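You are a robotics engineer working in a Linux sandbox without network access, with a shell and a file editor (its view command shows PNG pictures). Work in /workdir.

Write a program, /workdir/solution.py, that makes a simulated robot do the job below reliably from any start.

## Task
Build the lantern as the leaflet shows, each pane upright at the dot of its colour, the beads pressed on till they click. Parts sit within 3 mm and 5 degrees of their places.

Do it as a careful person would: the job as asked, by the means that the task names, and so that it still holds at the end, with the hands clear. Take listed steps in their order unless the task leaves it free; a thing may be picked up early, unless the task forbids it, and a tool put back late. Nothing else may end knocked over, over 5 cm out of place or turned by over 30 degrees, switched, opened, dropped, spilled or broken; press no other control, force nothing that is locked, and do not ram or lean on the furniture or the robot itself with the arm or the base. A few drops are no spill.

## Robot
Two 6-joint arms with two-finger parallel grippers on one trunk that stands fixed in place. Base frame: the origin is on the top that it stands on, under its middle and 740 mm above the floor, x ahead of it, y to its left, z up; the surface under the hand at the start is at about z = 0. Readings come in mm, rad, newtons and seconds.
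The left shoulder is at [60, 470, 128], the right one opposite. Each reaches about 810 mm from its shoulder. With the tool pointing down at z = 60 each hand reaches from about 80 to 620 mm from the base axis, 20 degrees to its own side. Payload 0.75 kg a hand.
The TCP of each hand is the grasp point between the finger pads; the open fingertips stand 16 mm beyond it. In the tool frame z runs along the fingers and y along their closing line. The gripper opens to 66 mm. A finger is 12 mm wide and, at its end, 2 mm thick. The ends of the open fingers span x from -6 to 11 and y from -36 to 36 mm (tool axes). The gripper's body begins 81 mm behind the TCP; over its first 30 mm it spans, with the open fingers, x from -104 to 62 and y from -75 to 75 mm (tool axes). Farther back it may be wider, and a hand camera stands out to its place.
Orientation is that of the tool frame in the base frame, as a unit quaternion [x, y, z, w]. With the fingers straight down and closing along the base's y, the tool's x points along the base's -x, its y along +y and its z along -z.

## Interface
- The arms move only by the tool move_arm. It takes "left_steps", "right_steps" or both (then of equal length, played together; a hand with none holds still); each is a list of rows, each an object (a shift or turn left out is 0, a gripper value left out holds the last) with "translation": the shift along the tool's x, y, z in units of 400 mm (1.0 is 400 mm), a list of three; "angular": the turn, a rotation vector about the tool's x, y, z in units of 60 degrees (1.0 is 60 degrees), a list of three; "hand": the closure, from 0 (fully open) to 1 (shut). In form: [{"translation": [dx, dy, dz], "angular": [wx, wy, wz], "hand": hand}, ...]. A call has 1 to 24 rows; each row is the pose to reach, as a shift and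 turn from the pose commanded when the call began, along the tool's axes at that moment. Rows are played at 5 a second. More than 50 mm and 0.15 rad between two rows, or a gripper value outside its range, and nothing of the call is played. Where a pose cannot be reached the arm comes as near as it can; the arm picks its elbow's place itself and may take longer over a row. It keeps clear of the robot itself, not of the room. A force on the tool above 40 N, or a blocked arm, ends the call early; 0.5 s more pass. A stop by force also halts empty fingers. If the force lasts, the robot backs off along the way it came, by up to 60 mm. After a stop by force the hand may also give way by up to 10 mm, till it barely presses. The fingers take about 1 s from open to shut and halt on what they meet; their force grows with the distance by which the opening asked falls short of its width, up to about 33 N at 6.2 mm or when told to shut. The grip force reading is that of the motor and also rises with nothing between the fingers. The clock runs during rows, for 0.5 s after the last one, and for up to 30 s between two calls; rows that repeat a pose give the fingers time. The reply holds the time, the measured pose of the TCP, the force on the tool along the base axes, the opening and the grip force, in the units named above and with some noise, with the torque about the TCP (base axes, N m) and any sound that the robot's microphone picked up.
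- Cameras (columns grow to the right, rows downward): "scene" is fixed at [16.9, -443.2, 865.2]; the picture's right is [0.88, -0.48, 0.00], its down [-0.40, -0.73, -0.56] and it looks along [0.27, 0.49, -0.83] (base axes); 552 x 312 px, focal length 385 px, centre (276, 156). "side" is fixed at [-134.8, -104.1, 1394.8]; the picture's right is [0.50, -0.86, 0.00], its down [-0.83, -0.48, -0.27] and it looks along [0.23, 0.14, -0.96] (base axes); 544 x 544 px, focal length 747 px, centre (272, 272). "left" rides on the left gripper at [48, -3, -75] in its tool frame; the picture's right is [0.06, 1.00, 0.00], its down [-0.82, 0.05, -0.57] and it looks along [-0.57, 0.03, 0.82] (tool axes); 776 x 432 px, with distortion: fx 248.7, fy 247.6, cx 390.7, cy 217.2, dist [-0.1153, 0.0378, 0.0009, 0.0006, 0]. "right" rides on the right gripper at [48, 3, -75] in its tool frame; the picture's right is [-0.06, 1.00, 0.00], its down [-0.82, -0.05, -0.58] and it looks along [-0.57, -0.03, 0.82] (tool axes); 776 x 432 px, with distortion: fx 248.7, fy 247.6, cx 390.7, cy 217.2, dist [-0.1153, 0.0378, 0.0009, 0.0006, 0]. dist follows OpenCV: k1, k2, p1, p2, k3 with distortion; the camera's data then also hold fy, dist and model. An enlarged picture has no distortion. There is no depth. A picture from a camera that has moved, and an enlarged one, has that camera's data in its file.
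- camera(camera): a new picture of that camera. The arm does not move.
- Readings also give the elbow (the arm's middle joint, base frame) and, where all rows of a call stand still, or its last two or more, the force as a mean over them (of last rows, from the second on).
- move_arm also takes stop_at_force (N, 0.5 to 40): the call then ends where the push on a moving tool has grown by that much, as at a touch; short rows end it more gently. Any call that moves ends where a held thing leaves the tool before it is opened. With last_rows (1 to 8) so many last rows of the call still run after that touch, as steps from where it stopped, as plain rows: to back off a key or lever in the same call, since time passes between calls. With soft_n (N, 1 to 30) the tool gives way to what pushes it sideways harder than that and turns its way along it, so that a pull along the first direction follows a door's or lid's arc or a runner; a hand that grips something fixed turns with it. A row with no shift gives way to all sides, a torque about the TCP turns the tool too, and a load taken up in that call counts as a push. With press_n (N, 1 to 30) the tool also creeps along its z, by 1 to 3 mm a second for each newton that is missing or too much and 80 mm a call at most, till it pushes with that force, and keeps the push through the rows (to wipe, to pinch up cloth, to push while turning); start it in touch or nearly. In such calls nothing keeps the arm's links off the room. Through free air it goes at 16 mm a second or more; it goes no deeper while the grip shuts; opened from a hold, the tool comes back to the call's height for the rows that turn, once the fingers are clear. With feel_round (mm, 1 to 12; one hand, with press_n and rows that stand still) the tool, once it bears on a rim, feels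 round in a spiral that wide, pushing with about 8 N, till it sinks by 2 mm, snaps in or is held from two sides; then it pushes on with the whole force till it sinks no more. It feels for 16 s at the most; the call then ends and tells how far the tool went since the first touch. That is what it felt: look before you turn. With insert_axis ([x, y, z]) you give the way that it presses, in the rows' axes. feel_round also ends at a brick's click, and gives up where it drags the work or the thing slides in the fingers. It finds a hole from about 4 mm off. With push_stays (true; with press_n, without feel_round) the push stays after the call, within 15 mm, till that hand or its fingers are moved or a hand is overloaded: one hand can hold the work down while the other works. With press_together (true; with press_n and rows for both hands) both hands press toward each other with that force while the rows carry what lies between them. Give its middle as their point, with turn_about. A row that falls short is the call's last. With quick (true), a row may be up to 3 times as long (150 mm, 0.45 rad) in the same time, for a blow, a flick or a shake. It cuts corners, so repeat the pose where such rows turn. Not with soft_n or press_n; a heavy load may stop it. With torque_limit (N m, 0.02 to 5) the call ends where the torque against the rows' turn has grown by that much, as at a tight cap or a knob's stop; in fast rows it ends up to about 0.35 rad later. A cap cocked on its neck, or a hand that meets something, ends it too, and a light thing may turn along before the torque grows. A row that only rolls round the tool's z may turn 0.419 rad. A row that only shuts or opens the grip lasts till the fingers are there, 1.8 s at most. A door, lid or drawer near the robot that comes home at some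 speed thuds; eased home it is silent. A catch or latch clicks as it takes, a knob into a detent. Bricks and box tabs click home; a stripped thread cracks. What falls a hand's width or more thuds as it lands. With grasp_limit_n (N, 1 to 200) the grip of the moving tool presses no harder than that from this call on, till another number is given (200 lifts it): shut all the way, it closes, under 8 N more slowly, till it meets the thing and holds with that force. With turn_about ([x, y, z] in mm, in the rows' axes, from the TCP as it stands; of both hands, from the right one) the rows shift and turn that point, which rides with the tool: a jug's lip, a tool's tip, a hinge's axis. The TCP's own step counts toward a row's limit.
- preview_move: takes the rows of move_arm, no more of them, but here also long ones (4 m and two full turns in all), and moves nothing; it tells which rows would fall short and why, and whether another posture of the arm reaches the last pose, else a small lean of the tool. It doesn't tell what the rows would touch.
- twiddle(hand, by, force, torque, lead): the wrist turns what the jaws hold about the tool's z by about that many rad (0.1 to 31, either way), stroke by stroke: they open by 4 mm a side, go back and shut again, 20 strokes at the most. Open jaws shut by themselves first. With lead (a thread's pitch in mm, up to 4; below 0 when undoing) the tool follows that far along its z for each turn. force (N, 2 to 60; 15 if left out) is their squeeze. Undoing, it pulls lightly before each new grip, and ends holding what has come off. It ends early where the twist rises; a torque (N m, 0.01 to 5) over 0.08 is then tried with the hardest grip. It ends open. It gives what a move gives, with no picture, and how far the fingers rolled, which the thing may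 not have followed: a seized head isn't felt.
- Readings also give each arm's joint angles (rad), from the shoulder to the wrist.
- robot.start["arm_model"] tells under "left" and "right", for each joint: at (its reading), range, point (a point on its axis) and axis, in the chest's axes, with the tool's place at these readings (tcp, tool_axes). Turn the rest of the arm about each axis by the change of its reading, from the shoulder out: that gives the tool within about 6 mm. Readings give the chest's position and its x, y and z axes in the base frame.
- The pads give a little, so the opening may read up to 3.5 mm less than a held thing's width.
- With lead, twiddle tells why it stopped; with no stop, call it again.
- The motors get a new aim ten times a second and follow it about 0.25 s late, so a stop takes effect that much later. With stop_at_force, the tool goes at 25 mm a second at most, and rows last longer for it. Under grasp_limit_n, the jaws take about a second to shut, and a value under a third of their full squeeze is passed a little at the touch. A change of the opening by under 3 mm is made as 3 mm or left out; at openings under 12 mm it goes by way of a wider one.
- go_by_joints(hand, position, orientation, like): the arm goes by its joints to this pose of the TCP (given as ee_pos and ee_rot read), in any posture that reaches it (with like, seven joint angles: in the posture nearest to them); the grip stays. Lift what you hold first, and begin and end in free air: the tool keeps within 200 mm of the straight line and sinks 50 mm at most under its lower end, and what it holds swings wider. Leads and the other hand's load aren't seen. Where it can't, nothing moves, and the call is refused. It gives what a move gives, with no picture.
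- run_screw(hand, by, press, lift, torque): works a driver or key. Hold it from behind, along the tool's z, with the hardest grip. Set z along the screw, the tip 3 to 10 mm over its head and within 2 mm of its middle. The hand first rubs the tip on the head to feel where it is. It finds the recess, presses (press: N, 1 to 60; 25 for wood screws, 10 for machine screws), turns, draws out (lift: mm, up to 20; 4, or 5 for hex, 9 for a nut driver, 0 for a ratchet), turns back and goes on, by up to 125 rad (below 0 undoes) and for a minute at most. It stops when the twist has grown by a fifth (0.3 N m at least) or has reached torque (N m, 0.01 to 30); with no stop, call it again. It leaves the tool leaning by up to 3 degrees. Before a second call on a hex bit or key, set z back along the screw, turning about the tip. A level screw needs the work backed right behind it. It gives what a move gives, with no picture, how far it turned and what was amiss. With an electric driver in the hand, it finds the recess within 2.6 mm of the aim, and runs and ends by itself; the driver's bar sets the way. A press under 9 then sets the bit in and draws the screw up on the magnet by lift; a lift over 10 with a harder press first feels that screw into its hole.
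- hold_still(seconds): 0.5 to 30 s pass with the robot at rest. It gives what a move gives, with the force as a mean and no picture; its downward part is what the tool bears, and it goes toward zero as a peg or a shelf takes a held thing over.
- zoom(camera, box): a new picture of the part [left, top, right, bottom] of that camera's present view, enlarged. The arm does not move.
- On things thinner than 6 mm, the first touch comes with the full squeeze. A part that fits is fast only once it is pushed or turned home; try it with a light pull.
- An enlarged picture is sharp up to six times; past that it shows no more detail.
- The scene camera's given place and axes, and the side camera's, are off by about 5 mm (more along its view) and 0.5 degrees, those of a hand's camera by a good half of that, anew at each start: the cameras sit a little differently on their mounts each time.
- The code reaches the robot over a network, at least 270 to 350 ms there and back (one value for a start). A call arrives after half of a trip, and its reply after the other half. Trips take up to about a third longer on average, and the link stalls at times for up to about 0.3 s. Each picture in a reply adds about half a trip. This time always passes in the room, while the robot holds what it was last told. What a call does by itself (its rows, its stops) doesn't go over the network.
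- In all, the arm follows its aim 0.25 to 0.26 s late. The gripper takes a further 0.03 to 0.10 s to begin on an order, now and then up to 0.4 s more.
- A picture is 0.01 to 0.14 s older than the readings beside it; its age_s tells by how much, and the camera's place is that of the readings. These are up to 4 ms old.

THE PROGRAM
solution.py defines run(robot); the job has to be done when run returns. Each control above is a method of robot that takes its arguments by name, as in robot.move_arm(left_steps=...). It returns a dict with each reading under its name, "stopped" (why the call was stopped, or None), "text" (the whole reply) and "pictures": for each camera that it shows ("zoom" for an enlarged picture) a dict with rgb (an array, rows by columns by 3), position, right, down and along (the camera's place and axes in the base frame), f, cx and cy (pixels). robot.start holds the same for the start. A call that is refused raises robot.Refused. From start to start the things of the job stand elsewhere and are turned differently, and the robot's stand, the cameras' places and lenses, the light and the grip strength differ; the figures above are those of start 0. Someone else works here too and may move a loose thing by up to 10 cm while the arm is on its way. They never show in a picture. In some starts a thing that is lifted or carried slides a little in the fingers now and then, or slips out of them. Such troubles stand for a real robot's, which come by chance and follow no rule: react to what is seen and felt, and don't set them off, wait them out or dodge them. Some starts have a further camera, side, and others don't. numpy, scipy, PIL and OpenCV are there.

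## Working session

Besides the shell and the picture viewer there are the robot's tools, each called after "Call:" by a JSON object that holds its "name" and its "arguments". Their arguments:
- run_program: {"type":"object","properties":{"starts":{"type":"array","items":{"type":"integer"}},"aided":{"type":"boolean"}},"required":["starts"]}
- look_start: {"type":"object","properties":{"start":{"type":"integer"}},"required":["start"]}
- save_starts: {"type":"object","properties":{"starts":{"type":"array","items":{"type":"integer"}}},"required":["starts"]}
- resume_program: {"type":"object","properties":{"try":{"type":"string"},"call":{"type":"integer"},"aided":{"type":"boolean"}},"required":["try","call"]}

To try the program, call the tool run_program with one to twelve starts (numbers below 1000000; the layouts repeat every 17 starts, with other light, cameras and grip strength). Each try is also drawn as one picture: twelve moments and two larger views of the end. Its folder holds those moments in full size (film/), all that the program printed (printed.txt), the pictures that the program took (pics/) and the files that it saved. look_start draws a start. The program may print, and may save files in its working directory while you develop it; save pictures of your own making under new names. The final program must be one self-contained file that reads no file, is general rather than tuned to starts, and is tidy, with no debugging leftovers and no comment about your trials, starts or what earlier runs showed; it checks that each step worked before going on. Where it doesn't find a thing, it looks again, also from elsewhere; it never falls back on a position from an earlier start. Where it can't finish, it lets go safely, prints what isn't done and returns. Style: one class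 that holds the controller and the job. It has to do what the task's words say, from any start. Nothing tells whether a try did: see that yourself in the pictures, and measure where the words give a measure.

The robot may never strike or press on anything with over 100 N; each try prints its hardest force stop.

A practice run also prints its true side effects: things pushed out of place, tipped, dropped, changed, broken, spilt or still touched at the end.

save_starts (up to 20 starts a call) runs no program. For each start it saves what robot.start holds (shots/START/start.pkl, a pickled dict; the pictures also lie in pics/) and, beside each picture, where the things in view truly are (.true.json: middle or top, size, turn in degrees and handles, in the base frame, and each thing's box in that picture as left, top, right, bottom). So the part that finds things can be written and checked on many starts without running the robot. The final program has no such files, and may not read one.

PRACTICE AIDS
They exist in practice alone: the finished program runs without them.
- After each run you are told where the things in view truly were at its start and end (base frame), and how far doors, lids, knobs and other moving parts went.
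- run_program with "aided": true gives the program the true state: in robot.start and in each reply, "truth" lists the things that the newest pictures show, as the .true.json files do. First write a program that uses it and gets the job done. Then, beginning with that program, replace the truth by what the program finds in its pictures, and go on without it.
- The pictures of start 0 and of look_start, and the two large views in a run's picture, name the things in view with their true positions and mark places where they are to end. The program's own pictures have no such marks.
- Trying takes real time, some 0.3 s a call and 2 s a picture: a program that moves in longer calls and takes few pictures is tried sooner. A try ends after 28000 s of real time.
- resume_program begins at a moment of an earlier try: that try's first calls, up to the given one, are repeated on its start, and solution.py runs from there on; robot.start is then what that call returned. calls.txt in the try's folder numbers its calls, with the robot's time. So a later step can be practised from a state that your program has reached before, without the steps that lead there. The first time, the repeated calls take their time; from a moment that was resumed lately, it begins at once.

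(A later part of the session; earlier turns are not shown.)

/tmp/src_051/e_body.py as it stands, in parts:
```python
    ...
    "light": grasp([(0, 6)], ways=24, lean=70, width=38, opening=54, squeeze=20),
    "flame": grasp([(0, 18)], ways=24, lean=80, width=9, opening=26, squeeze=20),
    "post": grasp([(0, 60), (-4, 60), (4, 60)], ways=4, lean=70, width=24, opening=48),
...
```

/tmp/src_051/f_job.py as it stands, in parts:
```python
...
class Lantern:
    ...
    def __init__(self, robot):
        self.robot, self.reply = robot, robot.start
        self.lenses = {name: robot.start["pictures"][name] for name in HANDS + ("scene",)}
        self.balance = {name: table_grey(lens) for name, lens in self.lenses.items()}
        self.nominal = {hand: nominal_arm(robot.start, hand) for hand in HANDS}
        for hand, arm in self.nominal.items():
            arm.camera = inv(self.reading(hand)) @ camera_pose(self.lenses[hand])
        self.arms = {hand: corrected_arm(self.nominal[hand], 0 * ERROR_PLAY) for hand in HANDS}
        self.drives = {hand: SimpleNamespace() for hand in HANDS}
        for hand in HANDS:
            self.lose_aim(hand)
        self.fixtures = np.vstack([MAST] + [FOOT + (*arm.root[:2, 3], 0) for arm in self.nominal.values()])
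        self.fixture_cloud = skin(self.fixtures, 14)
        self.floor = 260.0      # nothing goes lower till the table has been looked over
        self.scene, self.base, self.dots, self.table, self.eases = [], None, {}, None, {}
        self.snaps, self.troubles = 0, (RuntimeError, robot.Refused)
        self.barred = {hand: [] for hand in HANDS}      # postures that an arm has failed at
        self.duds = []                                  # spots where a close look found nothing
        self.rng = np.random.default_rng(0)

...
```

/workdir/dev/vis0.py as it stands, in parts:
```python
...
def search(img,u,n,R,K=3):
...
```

View /workdir/m1.png

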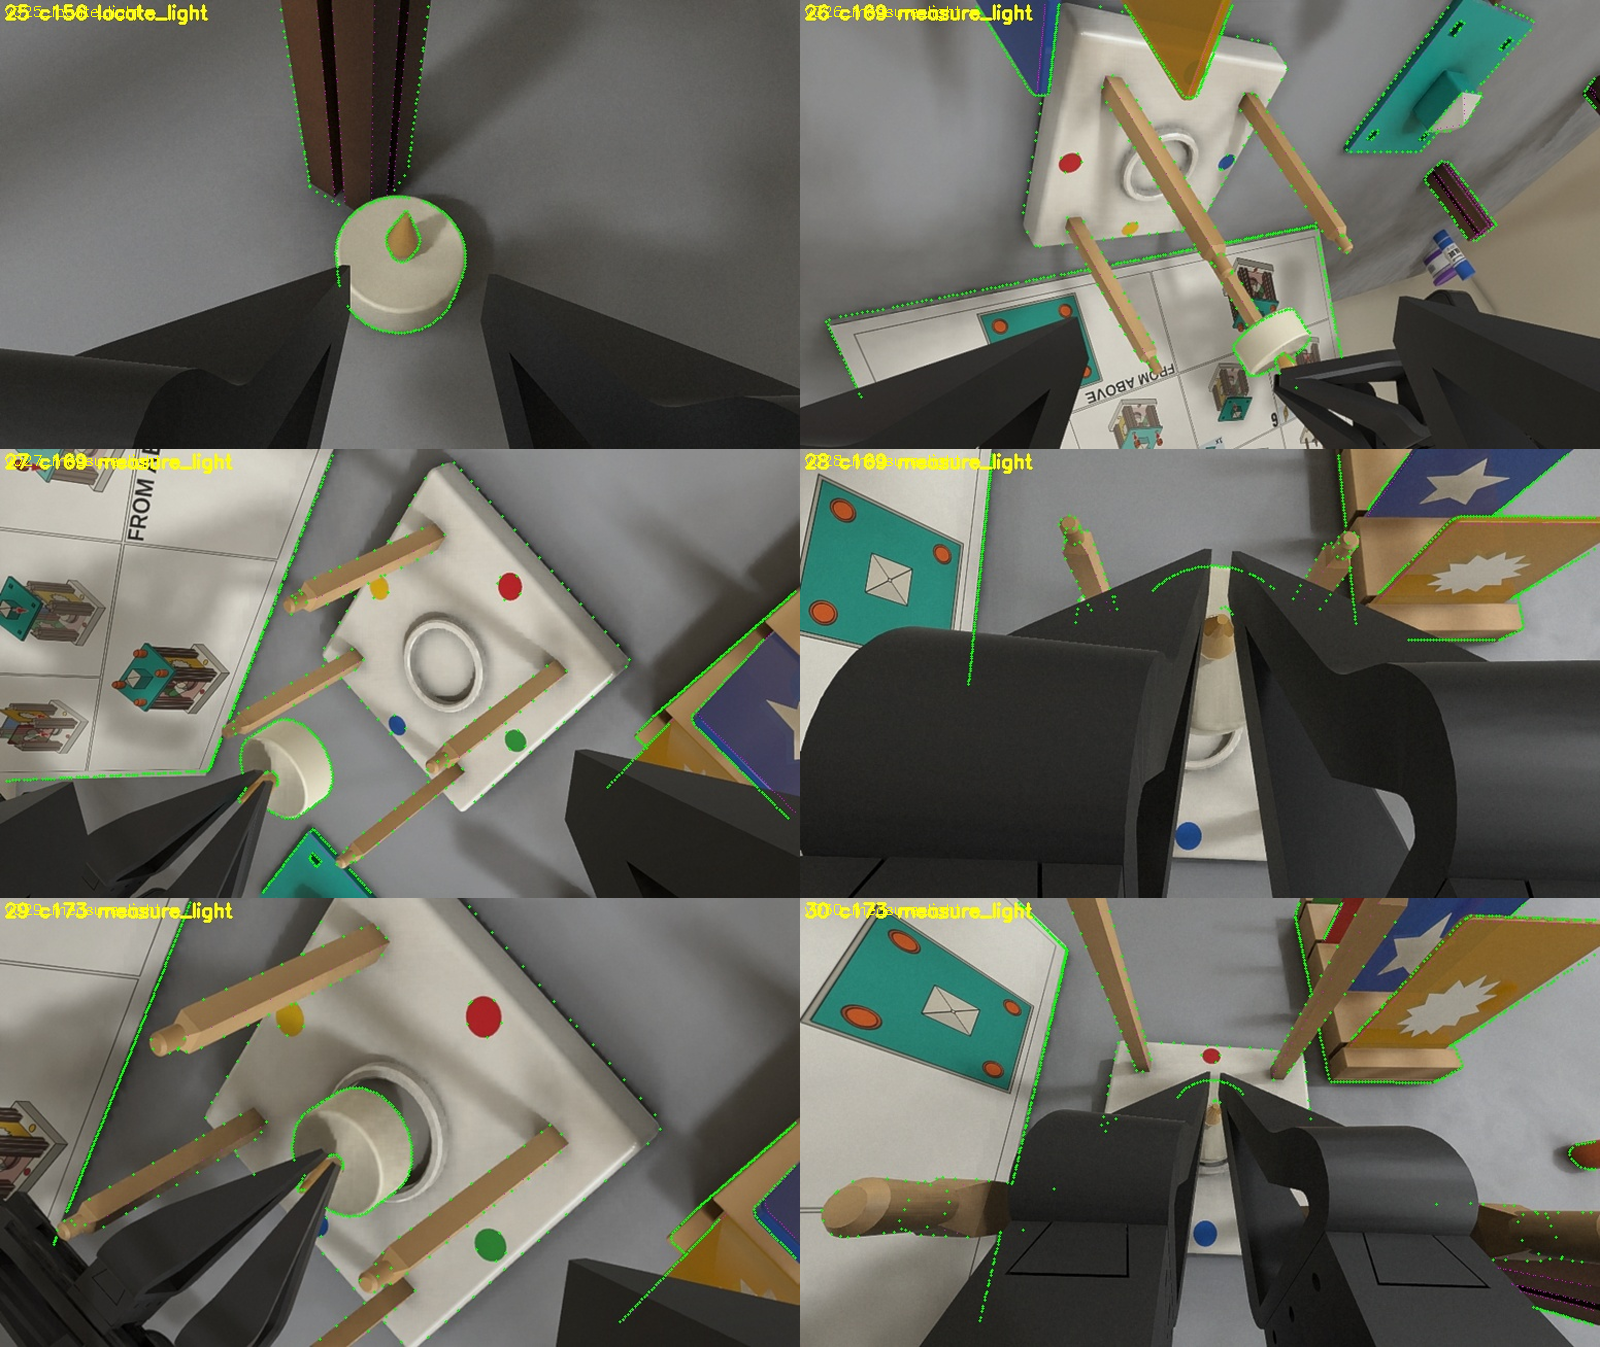

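```bash
cd /workdir && grep -B1 "CHECKPOINT lined" runs/051_start115/log.txt | grep measure | sed -E 's/  */ /g' | cut -c1-75; echo; for r in 038_start64 039_start64 042_start64 046_start64 048_start64 050_start98 050_start106; do grep -m1 -B1 "CHECKPOINT lined" runs/$r/log.txt | grep measure | sed -E 's/  */ /g' | cut -c1-140; done; cat dev/rs; cat dev/dry.py | head -60
```

```text
[169 434s] measure True part (-0.6 0.5 0.4|-0.2 -0.3 -0.3) base (0.5 0.2 0.
[269 626s] measure True part (2.0 0.6 -1.7|0.8 -0.2 0.9) base (0.2 0.1 0.0|
[321 730s] measure True part (0.7 0.3 -0.5|0.1 -0.5 -0.3) base (0.4 -0.6 0.
[375 845s] measure True part (2.6 -0.5 0.3|0.5 -0.3 0.2) base (0.5 -0.7 0.0
[425 941s] measure True part (1.1 -0.7 -0.4|-0.6 -0.3 -0.8) base (0.6 0.5 0
[476 1043s] measure True part (-1.2 -0.7 -1.2|0.1 0.2 -0.6) base (0.3 -0.3 
[546 1220s] measure True part (1.9 0.8 -1.1|0.4 0.2 -0.4) base (0.2 0.1 0.0
[596 1322s] measure True part (-0.8 -0.6 -1.6|-0.3 -0.3 0.0) base (-0.0 -0.
[684 1497s] measure True part (-1.1 -0.3 1.3|0.1 2.3 0.2) base (-0.1 0.3 0.
[733 1614s] measure True part (-1.1 -0.6 -1.2|0.5 0.6 0.0) base (0.1 -0.2 0
[785 1726s] measure True part (1.6 0.2 1.1|-0.2 0.2 0.1) base (-0.1 -0.7 0.
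[826 1814s] measure True part (2.0 0.2 0.1|0.0 0.0 0.0) base (0.6 0.5 0.0|0
[869 1908s] measure True part (0.9 0.1 -0.3|-0.0 -0.1 -0.0) base (-0.4 -0.0
[977 2119s] measure True part (-1.5 -0.3 -0.4|-0.0 0.0 -0.0) base (0.1 0.2 
[1025 2218s] measure True part (-0.6 -0.3 -0.0|0.0 -0.1 0.0) base (-0.2 -0.

[82 196s] measure True part (-0.4 -0.4 -2.3|0.7 1.2 0.7) base (-0.3 -0.1 0.0|0.0 0.0 -0.0) wr [-0.1 -0.2 0.1] S68 ba85/444 li68/203 []
[81 198s] measure True part (-1.0 -0.4 -3.2|1.3 3.7 1.6) base (-0.2 -0.1 0.0|0.0 0.0 -0.1) wr [ 0.1 -0.2 0.1] S83 1:38/5:83 ba87/454 li83/19
[85 193s] measure True part (-3.6 -0.9 -2.5|1.0 0.8 1.1) base (-0.1 0.2 0.0|0.0 0.0 -0.0) wr [-0.2 -0.2 0. ] S79 1:64/5:79 ba84/503 li79/199
[80 178s] measure True part (-1.5 -0.5 -1.2|0.5 -1.7 0.6) base (-0.2 0.0 0.0|0.0 0.0 0.0) wr [-0.1 -0.3 0.2] S79 ba85/502 li79/208 []
[81 189s] measure True part (-1.2 -0.6 -0.7|0.7 -0.2 0.6) base (-0.2 0.3 0.0|0.0 0.0 0.1) wr [-0.3 -0.3 -0.1] S64 1:64/5:70 ba85/501 li64/22
[151 414s] measure True part (-2.7 -0.1 -1.5|0.4 -0.0 0.5) base (0.4 -0.4 0.0|0.0 0.0 -0.0) wr [-0.2 -0.2 -0. ] S73 ba79/474 li73/189 []
[86 217s] measure True part (0.9 0.2 0.5|-1.0 -2.0 -0.0) base (-0.6 -0.4 0.0|0.0 0.0 0.1) wr [ 0.2 0.7 -0.4] S76 ba74/617 li76/305 []
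#!/bin/bash
# writes a resume stub: rs RUN CALL FIRST LAST [extra python lines run before]
cat > /workdir/solution.py <<EOT
import sys,glob; sys.path[:0]=['/workdir/src','/workdir/dev']
import f_job as M, wrap as Wr
from f_job import *
def run(robot):
    $5
    L=Wr.make(M)(robot,glob.glob('/workdir/runs/$1/ck_$(printf %04d $2)_*')[0]); L.reply=robot.start
    for step in L.steps()[$3:$4]: L.do(step)
    for h in HANDS: L.park(h)
EOT
"""Picture-free dry run of the whole job on true (S<1000) or random (S>=1000) layouts."""
import sys,time,re,traceback; sys.path.insert(0,'/workdir/dev')
from plan import *
RANGE=dict(base=(90,470,-100,280,200,605),block=(20,450,-350,260,235,530),roof=(130,540,-280,590,190,520),post=(-30,515,-200,570,205,620),light=(65,465,-200,390,215,600),bead=(45,390,-310,295,165,540))
def random_layout(S,L):
    rng=np.random.default_rng(S); cloud=L.fixture_cloud[L.fixture_cloud[:,2]<130,:2]
    L.scene.append(new_thing('leaflet',leaflet_shape(),shift(rng.uniform(560,680),rng.uniform(-90,170))@turn(Z,rng.uniform(-100,-84)*DEG)@shift(y=-97)))
    foot=lambda t:apply(t.local,skin(t.shape.boxes[:1],8))[:,:2]
    cloud=np.vstack([cloud,foot(L.scene[0])]); tree=cKDTree(cloud)
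    for kind in ['base','block','roof','light']+['post']*4+['bead']*4:
        x0,x1,y0,y1,d0,d1=RANGE[kind]
        while True:
            x,y=rng.uniform(x0,x1),rng.uniform(y0,y1); d=min(np.hypot(x-60,y-470),np.hypot(x-60,y+470))
            if kind=='block': yaw=np.arctan2(y,x)*0.3+QUARTER+rng.uniform(-30,30)*DEG+np.pi*rng.integers(2)
            else: yaw=rng.uniform(0,7)
            t=new_thing(kind,SHAPES[kind](),shift(x,y)@turn(Z,yaw))
            if kind=='block' and y>-90 and rng.uniform()>.1: continue
            if d0<d<d1 and np.hypot(x,y)>95 and tree.query(foot(t))[0].min()>(22 if kind=='bead' else 30): break
        L.scene.append(t); cloud=np.vstack([cloud,foot(t)]); tree=cKDTree(cloud)
    get=lambda k:[t for t in L.scene if t.kind==k]
    L.base=get('base')[0]; L.dots=dict(yellow=0,blue=1,green=2,red=3)
    for c,x in zip(('green','red','blue','yellow'),SLOTS[::-1]):
        p=new_thing('pane',pane_shape(c),shift(x,0,6)@turn(Z,QUARTER),get('block')[0]); p.colour=c; L.scene.append(p)
    L.floor=0.; L.table=np.float32([pose_of(t)[:2,3] for t in L.scene]+[a.root[:2,3] for a in L.arms.values()])
class Dry(Lantern):
    def __init__(s,S):
        Lantern.__init__(s,Fake(S%17)); s.S=S; s.out=''; s.reply=dict(s.reply,stopped=None); s.notes=[]
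    def note(s,*a): pass
    def survey(s):
        for h in HANDS:
            s.drives[h].known=True; x,y=s.arms[h].root[:2,3]; s.play(h,arm_angles(s.arms[h],shift(x+230,y,350)@turn(Y,np.pi))[None])
        if s.S<1000:
            layout(s.S%17,s); s.dots={c:(k+s.S//17)%4 for c,k in s.dots.items()}
        else: random_layout(s.S,s)
    def play(s,hand,path,gap=None,push=0.,**k):
        if not np.isfinite(path).all(): raise RuntimeError("a pose is out of reach")
        P=tool_pose(s.arms[hand],path[-1]); s.drives[hand].goal=path[-1]
        s.reply.update({hand+'_ee_pos':P[:3,3],hand+'_ee_rot':Rotation.from_matrix(P[:3,:3]).as_quat()})
        if gap is not None: s.reply[hand+'_finger_gap']=gap or GRIPS[s.last.hold].width
        return True
    def close_on(s,hand,thing,grip): s.last=thing; Lantern.close_on(s,hand,thing,grip); s.out+=f'{hand[0].upper()}{tilt(grip)}'+'f'*(thing.hold=='flame')
    def look(s,*a): return None
    def measure(s,*a): return True
    def locate(s,*a): return True
    def look_again(s):
        s.out+='!'
        for h in HANDS: s.park(h)
    def sink(s,hand,pose,foot,end,most,stride):
        s.slide(hand,shift(z=max(end,0))@pose); s.snaps+=end<-5; return max(end,0)
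    def go_best(s,hand,angles,merits,tries=3):
        return Lantern.go_best(s,hand,angles,merits,tries)
    def hand_over(s,*a): s.out+='~'; Lantern.hand_over(s,*a)
    def set_down(s,*a): s.out+='_'; Lantern.set_down(s,*a)
    def do(s,step): s.out+=' '+step.kind[:2]+':'; Lantern.do(s,step)
if __name__=='__main__':
  import io,contextlib
  for a in sys.argv[1:]:
   for S in (range(*map(int,a.split('-'))) if '-' in a else [int(a)]):
    t0=time.time(); L=Dry(S); f=io.StringIO()
    with contextlib.redirect_stdout(f):
```

```bash
cd /workdir && python3 - <<'E'
import re,glob,collections,numpy as np
d=collections.defaultdict(list); m=collections.defaultdict(list)
for f in sorted(glob.glob('runs/05[01]*/log.txt')):
    L=open(f).read().split('\n'); tilt=None; pend=None
    for l in L:
        x=re.search(r'choose (\w+) .* tilt (-?\d+)',l)
        if x: tilt=int(x[2])
        x=re.search(r'locate (\w+) True .*\((\S+) (\S+) (\S+)\|',l)
        if x and x[1]!='pane': d[x[1]].append((float(x[4]),tilt)); z=float(x[4])
        x=re.search(r'close_on gap (\S+)',l)
        if x: gap=float(x[1])
        x=re.search(r'took_(\w+)',l)
        if x: pend=x[1]
        x=re.search(r'measure True part \((\S+) (\S+) (\S+)\|',l)
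        if x and pend:
            m[pend].append((tilt,z,gap,*map(float,x.groups()))); pend=None
for k,v in d.items(): v=np.array(v); print(k,len(v),np.percentile(v[:,0],[5,25,50,75,95]))
np.set_printoptions(precision=1,suppress=True)
print(np.array(sorted(m['light'])))
E
```

```text
light 32 [1.1   1.6   2.    2.3   2.645]
post 97 [-1.32 -0.8  -0.5  -0.1   0.42]
block 95 [-1.53 -0.5   0.4   1.    1.8 ]
roof 24 [-0.055  0.475  0.75   1.025  1.5  ]
bead 100 [-1.405 -1.    -0.75  -0.2    0.115]
[[ 0.   1.1 35.8 -0.   0.4  0.7]
 [ 0.   1.1 36.1 -1.8 -1.1 -0.3]
 [ 0.   1.3 36.2 -1.   0.5  0.5]
 [ 0.   1.4  8.   0.9  0.2  0.5]
 [ 0.   1.4 36.  -1.4  1.3 -0.2]
 [ 0.   1.5 36.1  0.2 -0.8  2. ]
 [ 0.   1.6 36.1 -0.   0.3  0.6]
 [ 0.   1.7 36.  -1.1 -0.2  1. ]
 [ 0.   1.7 36.1  1.7 -0.7  0.8]
 [ 0.   1.8 36.  -0.4 -0.6  0.7]
 [ 0.   1.9 36.  -0.8  0.2  0.3]
 [ 0.   1.9 36.  -0.6 -0.5  1.2]
 [ 0.   2.  35.9 -0.8 -0.9  1.3]
 [ 0.   2.  36.  -0.9 -1.3 -0.1]
 [ 0.   2.  36.   0.8 -0.8 -0. ]
 [ 0.   2.1 36.1  0.3 -0.1  1.8]
 [ 0.   2.2 36.   1.5  0.3  0.1]
 [ 0.   2.3 35.8 -0.7 -0.7  1.1]
 [ 0.   2.3 36.   0.9  0.8  0.5]
 [ 0.   2.4 36.  -1.1 -0.2  0.8]
 [ 0.   2.5 36.1  0.1  0.2 -0.4]
 [ 0.   2.6 36.   0.8  0.1  1.3]
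 [ 0.   2.7 35.8  1.1  0.8  1.6]
 [10.  -0.2 36.1 -2.   0.3  0.2]
 [10.   2.1 35.8 -1.2 -0.   0.7]
 [50.   2.1  5.9 -2.7 -0.1 -1.5]
 [50.   2.1  6.5 -0.6  0.5  0.4]]
```

```bash
cd /workdir && sed -i 's/"flame": grasp(\[(0, 18)\]/"flame": grasp([(0, 15)]/' src/e_body.py && cd dev && (OMP_NUM_THREADS=1 python3 dry.py 4 & OMP_NUM_THREADS=1 python3 dry.py 13; wait) && cd .. && dev/rs 051_start115 65 0 1 && cat solution.py
```

```text
13 OK  [467. -24.]  li:L50f po:L40 po:L30 po:L40 po:L10_R30 pa:R20 pa:R40~L40 pa:R20 pa:R40 ro:L40 be:L30 be:L20 be:R20 be:R20 31s
4 OK  [ 95. 269.]  li:L0 po:L10 po:L10 po:L10 po:L20 pa:R40~L40 pa:R40~L40 pa:R40~L40 pa:R40~L40 ro:L10 be:L10 be:L30 be:L30 be:R20_L10 36s
import sys,glob; sys.path[:0]=['/workdir/src','/workdir/dev']
import f_job as M, wrap as Wr
from f_job import *
def run(robot):
    
    L=Wr.make(M)(robot,glob.glob('/workdir/runs/051_start115/ck_0065_*')[0]); L.reply=robot.start
    for step in L.steps()[0:1]: L.do(step)
    for h in HANDS: L.park(h)
```

Call:
{"name": "resume_program", "arguments": {"try": "051_start115", "call": 65}}

```text
start 115: the program ran to its end; ended at 253 s after 46 calls; force stops 0; side effects: none; picture: runs/052_start115/film.png
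truly, at the start (base frame, mm): lantern base middle [467.0, -24.0, 62.0], turned -2.0 degrees; battery tea light middle [339.0, 387.0, 18.0], turned -174.0 degrees; grooved post middle [214.0, 212.0, 45.0], turned -10.0 degrees; grooved post middle [312.0, 41.0, 45.0], turned -136.0 degrees; grooved post middle [389.0, 570.0, 45.0], turned -46.0 degrees; grooved post middle [511.0, 383.0, 45.0], turned -6.0 degrees; lantern pane middle [340.0, -138.0, 51.0], turned 2.0 degrees; lantern pane middle [343.0, -241.0, 51.0], turned 2.0 degrees; lantern pane middle [339.0, -91.0, 51.0], turned 2.0 degrees; lantern pane middle [341.0, -191.0, 51.0], turned 2.0 degrees; lantern roof middle [419.0, 235.0, 21.0], turned -91.0 degrees; cap bead middle [128.0, -62.0, 9.0], turned -28.0 degrees; cap bead middle [120.0, -12.0, 9.0], turned -11.0 degrees; cap bead middle [326.0, 124.0, 9.0], turned -81.0 degrees; cap bead middle [212.0, -20.0, 9.0], turned -34.0 degrees; slotted block middle [341.0, -164.0, 11.0], turned -88.0 degrees
truly, at the end (base frame, mm): lantern base middle [465.0, -22.0, 62.0], turned 0.0 degrees; battery tea light middle [465.0, -22.0, 38.0], turned -174.0 degrees; grooved post middle [214.0, 212.0, 45.0], turned -10.0 degrees; grooved post middle [312.0, 41.0, 45.0], turned -136.0 degrees; grooved post middle [389.0, 570.0, 45.0], turned -46.0 degrees; grooved post middle [511.0, 383.0, 45.0], turned -6.0 degrees; lantern pane middle [340.0, -138.0, 51.0], turned 2.0 degrees; lantern pane middle [343.0, -241.0, 51.0], turned 2.0 degrees; lantern pane middle [339.0, -91.0, 51.0], turned 2.0 degrees; lantern pane middle [341.0, -191.0, 51.0], turned 2.0 degrees; lantern roof middle [419.0, 235.0, 21.0], turned -91.0 degrees; cap bead middle [128.0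, -62.0, 9.0], turned -28.0 degrees; cap bead middle [120.0, -12.0, 9.0], turned -11.0 degrees; cap bead middle [326.0, 124.0, 9.0], turned -81.0 degrees; cap bead middle [212.0, -20.0, 9.0], turned -34.0 degrees
```

```bash
cd /workdir && dev/lg 052_start115 . 170
```

```text
65 choose light left at (334.2 389.4 0|0 0 0) tilt 50
65 choose light left at (334.2 389.4 0|0 0 0) tilt 50
69 locate light True gain 0.60 li80/165 (334.7 389.4 1.9|0 0 0)
73 close_on gap 8.2 force 23.1 (-20.0 0 23.0|-97.1 97.2 -45.6)
74 CHECKPOINT took_light real 23 cpu 7
83 measure True part (2.4 0.3 0|-0.2 1.0 -0.1) base (0.4 -0.3 0|0 0 -0.1) wr [-0.1 -0. -1.6] S71 ba77/444 li71/300 []
83 CHECKPOINT lined real 50 cpu 8
87 measure True part (-0.1 0.2 0.1|-0.1 -0.1 0) base (0.4 -0.2 0|0 0 0.1) wr [0.8 -1.3 1.4] S83 0.25:83/1:82 ba71/364 li83/190 []
88 poise 3.0 (2.0 0.7 10.1|0.1 0 0.2) F -6 4 5
89 poise 1.4 (-1.1 -1.4 6.0|0.2 0 -0.2) F 0 1 3
90 poise 1.0 (-0.8 -1.0 6.4|0 -0.2 -0.2) F -1 1 4
91 poise 0.7 (0.3 -1.5 7.9|-0.1 -0.5 -0.2) F 2 -1 4
92 sink 4.1 0 (-0.5 -0.9 4.1|-0.2 -0.3 -0.2) F 1 -1 4
93 sink 1.0 0 (-0.4 -0.9 4.0|0 -0.2 0) F -2 2 5
94 sink 2.6 5 (-0.8 -1.7 2.5|-0.4 0.1 0.3) F 0 -1 8
95 eased (-0.7 -1.7 2.4|-0.1 0 0.2) F -8 4 4
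97 tipped [-0. 1.] (-0.6 -1.4 2.9|-0.4 -0.1 0) F 2 -3 -5
98 sink -1.1 0 (-0.3 -3.7 2.5|-0.4 -0.3 0) F -5 4 4
99 eased (-0.3 -3.6 2.5|-0.2 -0.2 0.3) F -1 -1 3
101 measure True part (0.1 0.6 0.6|-0.7 -1.5 0.1) base (-0.2 -0.1 0|0 0 0.1) wr [0.3 -0.2 0.1] S70 0.25:58/1:65/5:70 ba80/361 li70/172 []
101 enter True
102 sink -0.5 0 (-0.2 -3.0 2.0|-0.3 0 -0.3) F 6 -4 4
103 eased (-0.1 -3.0 2.0|-0.3 0 -0.3) F 7 -5 3
104 sink -1.5 0 (-0.2 -3.1 2.0|-0.4 -0.1 -0.3) F 6 -4 5
105 eased (-0.1 -3.1 2.0|-0.4 -0.1 -0.3) F 6 -6 2
107 insert True
109 measure True part (-0.3 0.3 0.8|0.1 0 0) base (-1.0 2.1 0|0 0 1.5) wr S89 ba82/367 li89/155 []
109 check [-0.33 0.29 0.78] 0.1 False
109 check True
109 CHECKPOINT fit_light real 111 cpu 10
```

```bash
cd /workdir && sed -n '525,548p' runs/051_start117/log.txt | sed -E 's/  */ /g' | cut -c1-200; sed -n '864,873p' runs/051_start117/calls.txt; echo; sed -n '180,250p' runs/051_start117/log.txt | sed -E 's/  */ /g' | cut -c1-200
```

```text
[861 1798s] check True
[861 1798s] CHECKPOINT fit_bead real 2136 cpu 157
[861 1798s] choose bead right at (360.4 -72.9 0.0|0.0 0.0 0.0) tilt 10
[865 1812s] locate bead True gain 0.89 be93/65 (359.7 -73.6 -0.2|0.0 0.0 0.0)
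[871 1824s] RAISE in close_on RuntimeError('the fingers missed the bead')
[871 1824s] CHECKPOINT trouble real 2149 cpu 158
[891 1871s] follow_base (269.7 54.6 0.0|0.0 0.0 0.8)
[891 1871s] find leaflet 0.42@547,51
[891 1871s] find block 0.75@445,-169
[891 1871s] find_panes 
[891 1871s] find bead 0.49@390,-68
[891 1871s] take_stock True
[891 1871s] CHECKPOINT recovered real 2181 cpu 167
[891 1871s] choose bead left at (389.9 -68.0 0.0|0.0 0.0 0.0) tilt 20
[894 1888s] locate bead True gain 0.90 be72/66 (390.5 -67.5 0.9|0.0 0.0 0.0)
[901 1899s] close_on gap 17.0 force 31.8 (-4.1 0.0 20.8|-116.3 116.8 -19.8)
[902 1901s] CHECKPOINT took_bead real 2199 cpu 168
[910 1919s] measure True part (1.9 0.6 -0.0|-0.0 -0.1 -0.0) base (-0.4 -0.1 0.0|0.0 0.0 0.1) wr [-0.3 0.3 0.2] S59 ba69/121 po98/132 po96/108 po82/17 pa54/86 ro84/409 be56/39 be70/159 be69/107 be59/14
[910 1919s] CHECKPOINT lined real 2218 cpu 171
[913 1923s] measure True part (-0.0 0.0 0.4|-0.0 -0.0 0.0) base (-0.1 0.3 0.0|0.0 0.0 -0.1) wr [-1.4 -0.4 -1.1] S63 0.25:63/1:60 ba47/42 po100/57 ro77/272 be61/44 be44/36 be100/16 be63/105 [-0.0, -0.8
[914 1928s] poise 1.8 (-1.6 0.9 10.7|-0.1 0.0 -0.1) F 1 -2 4
[915 1931s] poise 0.8 (0.6 0.4 11.4|-0.2 0.1 -0.0) F 1 0 4
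[916 1934s] poise 2.5 (-2.0 1.3 8.7|0.5 0.2 -0.5) F -3 5 1
[917 1936s] poise 1.9 (1.4 -1.2 11.3|-0.4 -0.2 0.3) F 1 0 4
864 1812.5 s move_arm
865 1812.9 s zoom
866 1815.1 s move_arm
867 1816.3 s move_arm
868 1818.2 s move_arm
869 1819.8 s move_arm
870 1821.4 s move_arm
871 1823.9 s move_arm
872 1828.3 s move_arm
873 1828.7 s zoom

[340 737s] poise 0.5 (0.2 0.4 91.9|-0.1 0.3 0.1) F 4 -5 4
[341 739s] sink 87.9 0 (0.7 0.9 88.6|0.2 0.3 0.0) F 8 -9 10
[342 740s] sink 84.6 0 (0.7 1.0 88.5|0.3 0.3 0.0) F 2 -2 8
[343 742s] sink 87.0 5 (0.7 1.0 88.5|0.4 0.2 -0.2) F 0 2 9
[344 743s] eased (0.6 0.0 88.3|0.3 0.2 -0.2) F -1 2 4
[347 745s] measure True part (-2.2 0.4 4.7|-2.4 -1.5 0.0) base (-0.1 -0.0 0.0|0.0 0.0 0.0) wr [-0.1 -0.2 -0.1] S78 0.25:61/1:68/5:78 ba64/321 pa78/248 po85/157 po64/139 po95/68 po70/148 li65/141 [0.2,
[348 751s] poise 1.0 (-0.9 -0.3 92.3|-0.1 0.4 -0.0) F 8 -10 3
[349 753s] poise 1.5 (-1.2 -0.8 93.4|-0.1 0.3 -0.0) F 7 -7 3
[350 756s] poise 1.4 (-1.3 0.0 93.2|0.1 0.3 0.0) F 6 -8 3
[351 758s] poise 0.3 (-0.1 -0.1 92.8|0.1 0.1 0.1) F 7 -9 4
[352 760s] sink 88.8 0 (-0.4 -0.0 91.1|0.1 0.1 0.1) F 4 -4 2
[353 761s] sink 89.6 5 (0.7 -1.2 89.9|-0.1 -0.1 -0.1) F 1 -2 2
[354 762s] eased (1.4 -0.9 89.7|-0.2 0.0 -0.1) F 0 0 -1
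[357 764s] measure True part (-0.1 0.0 -0.0|-0.1 -0.1 0.0) base (0.0 0.0 0.0|0.0 0.0 -0.0) wr [0.2 0.4 0.4] S75 0.25:75/1:76 ba67/310 pa75/257 po87/159 po62/127 po95/68 po71/145 li57/135 [0.2, 0.4, 1.
[358 769s] poise 0.6 (0.5 -0.3 92.0|-0.1 -0.2 0.1) F 2 -2 4
[359 771s] poise 0.4 (0.1 0.2 91.8|-0.1 -0.1 0.1) F 1 0 4
[360 773s] sink 87.8 0 (0.8 -0.1 86.1|-0.2 -0.4 0.1) F 2 -1 4
[361 775s] sink 82.1 0 (0.4 1.7 82.4|0.1 -0.1 -0.0) F 7 -6 11
[362 776s] eased (0.5 1.9 82.4|0.3 -0.1 -0.0) F 5 -5 8
[364 776s] measure True part (0.0 0.0 0.1|0.0 0.1 -0.0) base (0.0 0.0 0.0|0.0 0.0 0.0) wr [0.1 0.1 0.4] S80 0.25:80/1:73 ba63/311 pa80/242 po84/159 po52/134 po94/70 po80/152 li53/130 [0.1, 0.5, 1.9, -
[364 776s] enter True
[365 780s] sink 70.7 0 (-0.6 3.0 82.1|1.4 0.1 0.2) F 6 -4 18
[366 782s] sink 80.6 5 (-0.9 0.9 82.1|0.8 0.0 -0.0) F -3 7 7
[367 783s] sink 80.6 10 (-0.7 0.3 81.9|0.3 -0.3 -0.1) F -2 5 10
[368 784s] sink 80.4 15 (-2.5 1.0 81.2|0.5 0.2 0.1) F 3 0 17
[369 785s] eased (-1.3 -1.5 81.4|-0.2 0.1 0.3) F -2 6 3
[370 788s] insert False
[378 810s] measure False part (0.0 0.0 -0.0|-0.0 -0.0 0.0) base (0.0 0.0 0.0|0.0 0.0 0.0) wr [0. 0. 0.] S42 1:42/5:49 ba60/487 pa42/414 po92/164 po87/222 po72/207 po95/140 li66/156 [0.1, 0.5, 1.9, -0.
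[378 810s] RAISE in line_up RuntimeError("the pane or the base isn't where it should be")
[378 810s] CHECKPOINT trouble real 818 cpu 60
[397 856s] follow_base (270.4 52.4 0.0|0.0 0.0 1.2)
[397 856s] find leaflet 0.26@547,49
[397 856s] find block 0.37@445,-171
[397 856s] find_panes blue:0.61 red:0.58 yellow:0.56
[397 856s] find roof 0.44@266,447
[397 856s] find bead 0.43@112,-80 0.43@84,-13 0.38@224,-57 0.38@360,-73
[397 856s] take_stock True
[397 856s] CHECKPOINT recovered real 868 cpu 66
[406 886s] locate pane True gain 0.45 pa69/385 (-25.1 0.4 80.6|-177.8 -0.4 -26.7)
[410 896s] locate pane True gain 0.83 pa90/225 (-25.5 0.8 79.9|-177.9 -0.8 -26.7)
[414 903s] close_on gap 1.8 force 32.0 (26.4 0.0 39.7|-146.9 0.3 103.8)
[416 907s] CHECKPOINT handed real 916 cpu 67
[424 926s] locate pane True gain 0.70 pa78/465 (26.2 0.8 35.6|146.1 0.3 -104.8)
[429 943s] locate pane True gain 0.89 pa82/221 (26.5 1.5 35.3|145.6 1.1 -104.7)
[434 952s] close_on gap 1.8 force 32.3 (-26.3 0.0 80.0|177.2 0.7 31.1)
[436 956s] CHECKPOINT handed real 964 cpu 69
[447 983s] measure True part (1.6 1.0 1.0|-1.0 -0.8 -1.0) base (-0.1 -0.3 0.0|0.0 0.0 -0.0) wr [-0.1 -0.2 -0.7] S83 ba69/496 pa83/398 po89/238 po82/227 po97/143 po81/193 li72/184 [0.1, 0.2, 1.9, -1.1]
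[447 983s] CHECKPOINT lined real 994 cpu 70
[450 987s] measure True part (0.0 0.0 -0.2|0.3 0.2 0.0) base (-0.3 -0.0 0.0|0.0 0.0 -0.0) wr [-0. 0.1 0.5] S73 0.25:73/1:77 ba66/303 pa73/248 po85/156 po73/143 po97/69 po75/139 li61/142 [0.2, 0.3, 1.9
[451 992s] poise 0.7 (-0.7 -0.1 92.6|-0.1 0.2 -0.0) F 2 -1 2
[452 994s] poise 0.3 (-0.2 0.2 92.8|0.1 -0.0 0.0) F 2 -1 3
[453 996s] sink 88.8 0 (0.0 0.2 88.4|0.0 -0.0 0.0) F 2 -1 5
[454 998s] sink 84.4 0 (0.1 -0.5 83.3|-0.1 -0.0 0.0) F 2 -3 3
[455 999s] eased (0.0 -0.5 82.6|-0.1 -0.0 0.0) F 2 -4 3
[457 999s] measure True part (-0.1 0.0 -0.0|-0.4 -0.1 -0.1) base (-0.2 0.1 0.0|0.0 0.0 0.0) wr [-0.1 0. 0.2] S70 0.25:70/1:80 ba63/304 pa70/234 po87/157 po63/143 po95/68 po71/149 li60/144 [0.1, 0.5, 2
[457 999s] enter True
[458 1004s] sink 70.8 0 (0.1 -1.3 69.5|-0.5 0.0 -0.1) F 3 -2 3
[459 1006s] sink 57.5 0 (0.2 -0.6 57.2|-0.1 0.1 -0.2) F 1 -1 4
[460 1008s] sink 45.2 0 (-0.0 -0.4 45.3|0.1 0.2 -0.2) F 0 1 3
[461 1010s] sink 33.3 0 (0.5 -0.5 33.5|0.0 0.1 -0.1) F 1 0 3
[462 1012s] sink 21.5 0 (-0.1 -0.1 21.2|-0.1 0.1 -0.1) F 2 0 4
[463 1014s] sink 9.3 0 (0.3 -0.4 8.8|-0.0 0.1 -0.3) F 1 0 4
[464 1016s] sink -0.5 0 (0.4 -0.2 0.4|0.1 -0.0 -0.1) F 0 1 4
[465 1017s] eased (0.4 -0.2 0.3|0.0 -0.0 0.1) F 0 1 6
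[466 1019s] sink -3.1 0 (0.6 0.8 0.2|0.3 -0.1 -0.0) F 3 -1 9
[467 1020s] eased (0.8 0.6 0.2|0.3 -0.2 -0.0) F -1 4 4
[469 1024s] insert True
[471 1024s] measure True part (-0.2 -0.2 -0.7|0.2 0.0 -0.3) base (0.0 -0.0 0.0|0.0 0.0 0.0) wr S85 ba65/365 pa85/179 po91/155 po77/155 po88/149 po84/189 li70/150 [0.0, -0.0, 3.6, -0.5]
[471 1024s] check [ 0.01 -0.45 -0.57] 0.2 False
[471 1024s] check True
[471 1024s] CHECKPOINT fit_pane real 1067 cpu 74
```

```bash
cd /workdir && grep -n -B32 -A26 "RAISE" runs/051_start120/log.txt | grep -v poise | sed -E 's/  */ /g' | cut -c1-170
```

```text
293-[474 960s] sink 89.2 0 (-0.5 0.1 89.0|0.4 -0.1 0.1) F 9 20 6
294-[475 962s] sink 84.9 0 (-0.6 -0.2 88.7|-0.2 0.2 0.1) F 7 18 7
295-[476 963s] sink 87.2 5 (1.2 0.2 87.7|-0.2 -0.0 -0.0) F -1 0 0
296-[477 965s] eased (0.8 1.0 88.6|-0.1 0.0 -0.2) F -6 -13 -6
297-[478 966s] enter False
298-[479 969s] insert False
299-[484 980s] measure True part (-1.0 0.1 0.1|-0.1 1.0 -0.6) base (-0.2 0.4 0.0|0.0 0.0 -0.1) wr [-0.3 -1.5 -0.2] S90 ba47/301 pa66/74 pa86/83 pa90/418 po79/74 po94/145 
300-[484 980s] CHECKPOINT lined real 1052 cpu 60
301-[487 985s] measure True part (-1.1 -0.2 -1.2|-0.5 0.5 0.6) base (-0.2 -0.3 0.0|0.0 0.0 0.0) wr [-0.3 2. 1.7] S84 0.25:61/1:84 ba48/133 pa94/50 pa100/59 pa84/191 po80/
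304-[490 993s] sink 87.4 0 (-0.1 -0.6 91.4|-0.2 0.1 -0.2) F 8 18 7
305-[491 995s] sink 89.9 5 (1.6 0.3 88.3|-0.1 0.0 -0.1) F 4 11 6
306-[492 996s] sink 84.3 0 (1.1 -0.5 87.5|-0.2 0.1 -0.1) F 5 13 4
307-[493 998s] sink 86.0 5 (1.3 0.3 85.3|0.0 -0.0 -0.1) F 4 9 5
308-[494 999s] eased (1.3 0.3 85.2|0.0 -0.0 -0.1) F 2 7 0
309-[496 999s] measure True part (-0.1 0.0 0.1|0.2 0.3 0.3) base (-0.2 0.1 0.0|0.0 0.0 -0.0) wr [ 0.3 0.1 -0.3] S90 ba54/127 pa90/64 pa100/56 pa90/274 po71/87 po50/69 po9
310-[496 999s] enter True
311-[497 1002s] sink 72.7 0 (0.7 -0.9 73.0|-0.1 0.1 0.2) F 5 15 4
312-[498 1004s] sink 61.0 0 (0.9 -0.8 60.7|-0.1 -0.1 0.1) F 6 14 3
313-[499 1006s] sink 48.7 0 (1.1 -1.0 51.4|-0.3 -0.1 0.0) F -1 1 4
314-[500 1008s] sink 39.3 0 (1.5 -1.1 41.5|-0.3 -0.0 0.1) F 0 3 5
315-[501 1010s] sink 29.5 0 (1.5 -1.2 32.2|-0.3 0.1 -0.0) F 0 2 4
316-[502 1012s] sink 20.2 0 (1.8 -1.4 23.2|-0.4 0.1 0.2) F 0 5 6
317-[503 1014s] sink 11.2 0 (1.7 -1.6 15.5|-0.3 0.2 0.3) F -3 -1 5
318-[504 1016s] sink 3.6 0 (0.7 -2.3 14.5|-0.5 1.1 0.3) F -3 5 13
319-[505 1017s] sink 13.3 5 (1.0 -1.3 14.7|-0.0 0.9 0.6) F -7 -10 5
320-[506 1019s] sink 13.4 10 (1.2 -1.1 14.6|0.2 0.8 0.6) F -6 -10 10
321-[507 1020s] sink 13.3 15 (1.5 -1.3 14.7|0.1 0.6 0.5) F -6 -7 14
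322-[508 1021s] eased (2.2 -1.2 15.0|0.1 0.1 0.3) F -6 -7 2
323-[510 1028s] insert False
324:[510 1028s] RAISE in advance RuntimeError("the pane can't be brought to its place as it is held")
325-[510 1028s] CHECKPOINT trouble real 1159 cpu 73
326-[532 1102s] follow_base (369.3 -46.4 0.0|0.0 0.0 76.0)
327-[532 1102s] find leaflet 0.42@516,-77
328-[532 1102s] find block 0.57@355,-265
329-[532 1102s] find_panes yellow:0.23
330-[532 1102s] find roof 0.55@531,278
331-[532 1102s] find bead 0.38@128,-117 0.33@160,-252 0.35@265,-126 0.32@54,-143
332-[532 1102s] take_stock True
333-[532 1102s] CHECKPOINT recovered real 1237 cpu 79
334-[541 1131s] locate pane True gain 0.66 pa90/436 (-64.3 -0.2 56.0|0.0 141.7 0.1)
335-[545 1139s] locate pane True gain 0.84 pa95/208 (-66.2 0.0 55.3|-0.5 141.2 0.1)
336-[550 1147s] close_on gap 2.0 force 30.2 (-24.3 0.0 38.9|147.2 0.3 103.1)
337-[552 1151s] CHECKPOINT handed real 1285 cpu 80
338-[564 1180s] locate pane True gain 0.51 pa74/447 (-27.2 -0.4 36.7|146.2 1.1 103.9)
339-[567 1186s] locate pane True gain 0.87 pa92/214 (-28.1 0.3 35.9|-146.5 -0.1 -104.5)
340-[575 1198s] close_on gap 2.0 force 29.6 (-37.0 0.0 74.0|0.2 150.4 -0.1)
341-[577 1202s] CHECKPOINT handed real 1332 cpu 81
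342-[587 1236s] measure True part (0.6 -0.8 -2.0|-0.7 0.1 0.1) base (-0.1 -1.0 0.0|0.0 0.0 -0.0) wr [ 0.4 -0.9 1.5] S81 ba47/310 pa70/134 pa74/119 pa81/401 po84/96 po95/1
343-[587 1236s] CHECKPOINT lined real 1366 cpu 83
344-[590 1241s] measure True part (-0.2 -0.1 -0.3|0.1 -0.2 -0.0) base (0.4 -0.6 0.0|0.0 0.0 0.1) wr [-0. 1.2 1. ] S73 0.25:73/1:76 ba45/159 pa71/104 pa87/95 pa73/287 po66
348-[594 1252s] sink 87.9 0 (-0.7 0.6 91.7|-0.4 0.1 -0.1) F 9 20 7
349-[595 1253s] sink 90.1 5 (-0.1 2.0 91.6|-0.1 -0.1 -0.3) F -5 -10 0
350-[596 1254s] eased (-0.4 3.3 94.6|-0.0 0.0 -0.3) F -5 -11 0
```

```bash
cd /workdir && sed -i 's/(RuntimeError, robot.Refused)/(RuntimeError, ValueError, robot.Refused)/' src/f_job.py && grep -n "robot.Refused" src/f_job.py && python3 dev/assemble.py && cp solution.py /tmp/solution_v1.py && rm -rf /tmp/src_053 && cp -r src /tmp/src_053 && grep -nE "open\(|import |sys\.|pickle|truth|/workdir" solution.py; python3 -c "import solution"; rm -rf __pycache__; df -h /workdir | tail -1
```

```text
61:        self.snaps, self.troubles = 0, (RuntimeError, ValueError, robot.Refused)
116:        except self.robot.Refused:
unused: ['score']
likely_places {'score'}
grasp {'places', 'lean', 'squeeze', 'width', 'opening', 'ways'}
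1990 lines; 0 over 120; 0 over 140; max 120
6:import collections
7:import contextlib
8:import functools
9:import itertools
10:import re
11:from types import SimpleNamespace
13:import cv2
14:import numpy as np
15:from scipy.ndimage import gaussian_filter1d
16:from scipy.optimize import least_squares
17:from scipy.sparse.csgraph import dijkstra
18:from scipy.spatial import cKDTree
19:from scipy.spatial.transform import Rotation
/dev/vda        252G   26G   56G  32% /
```

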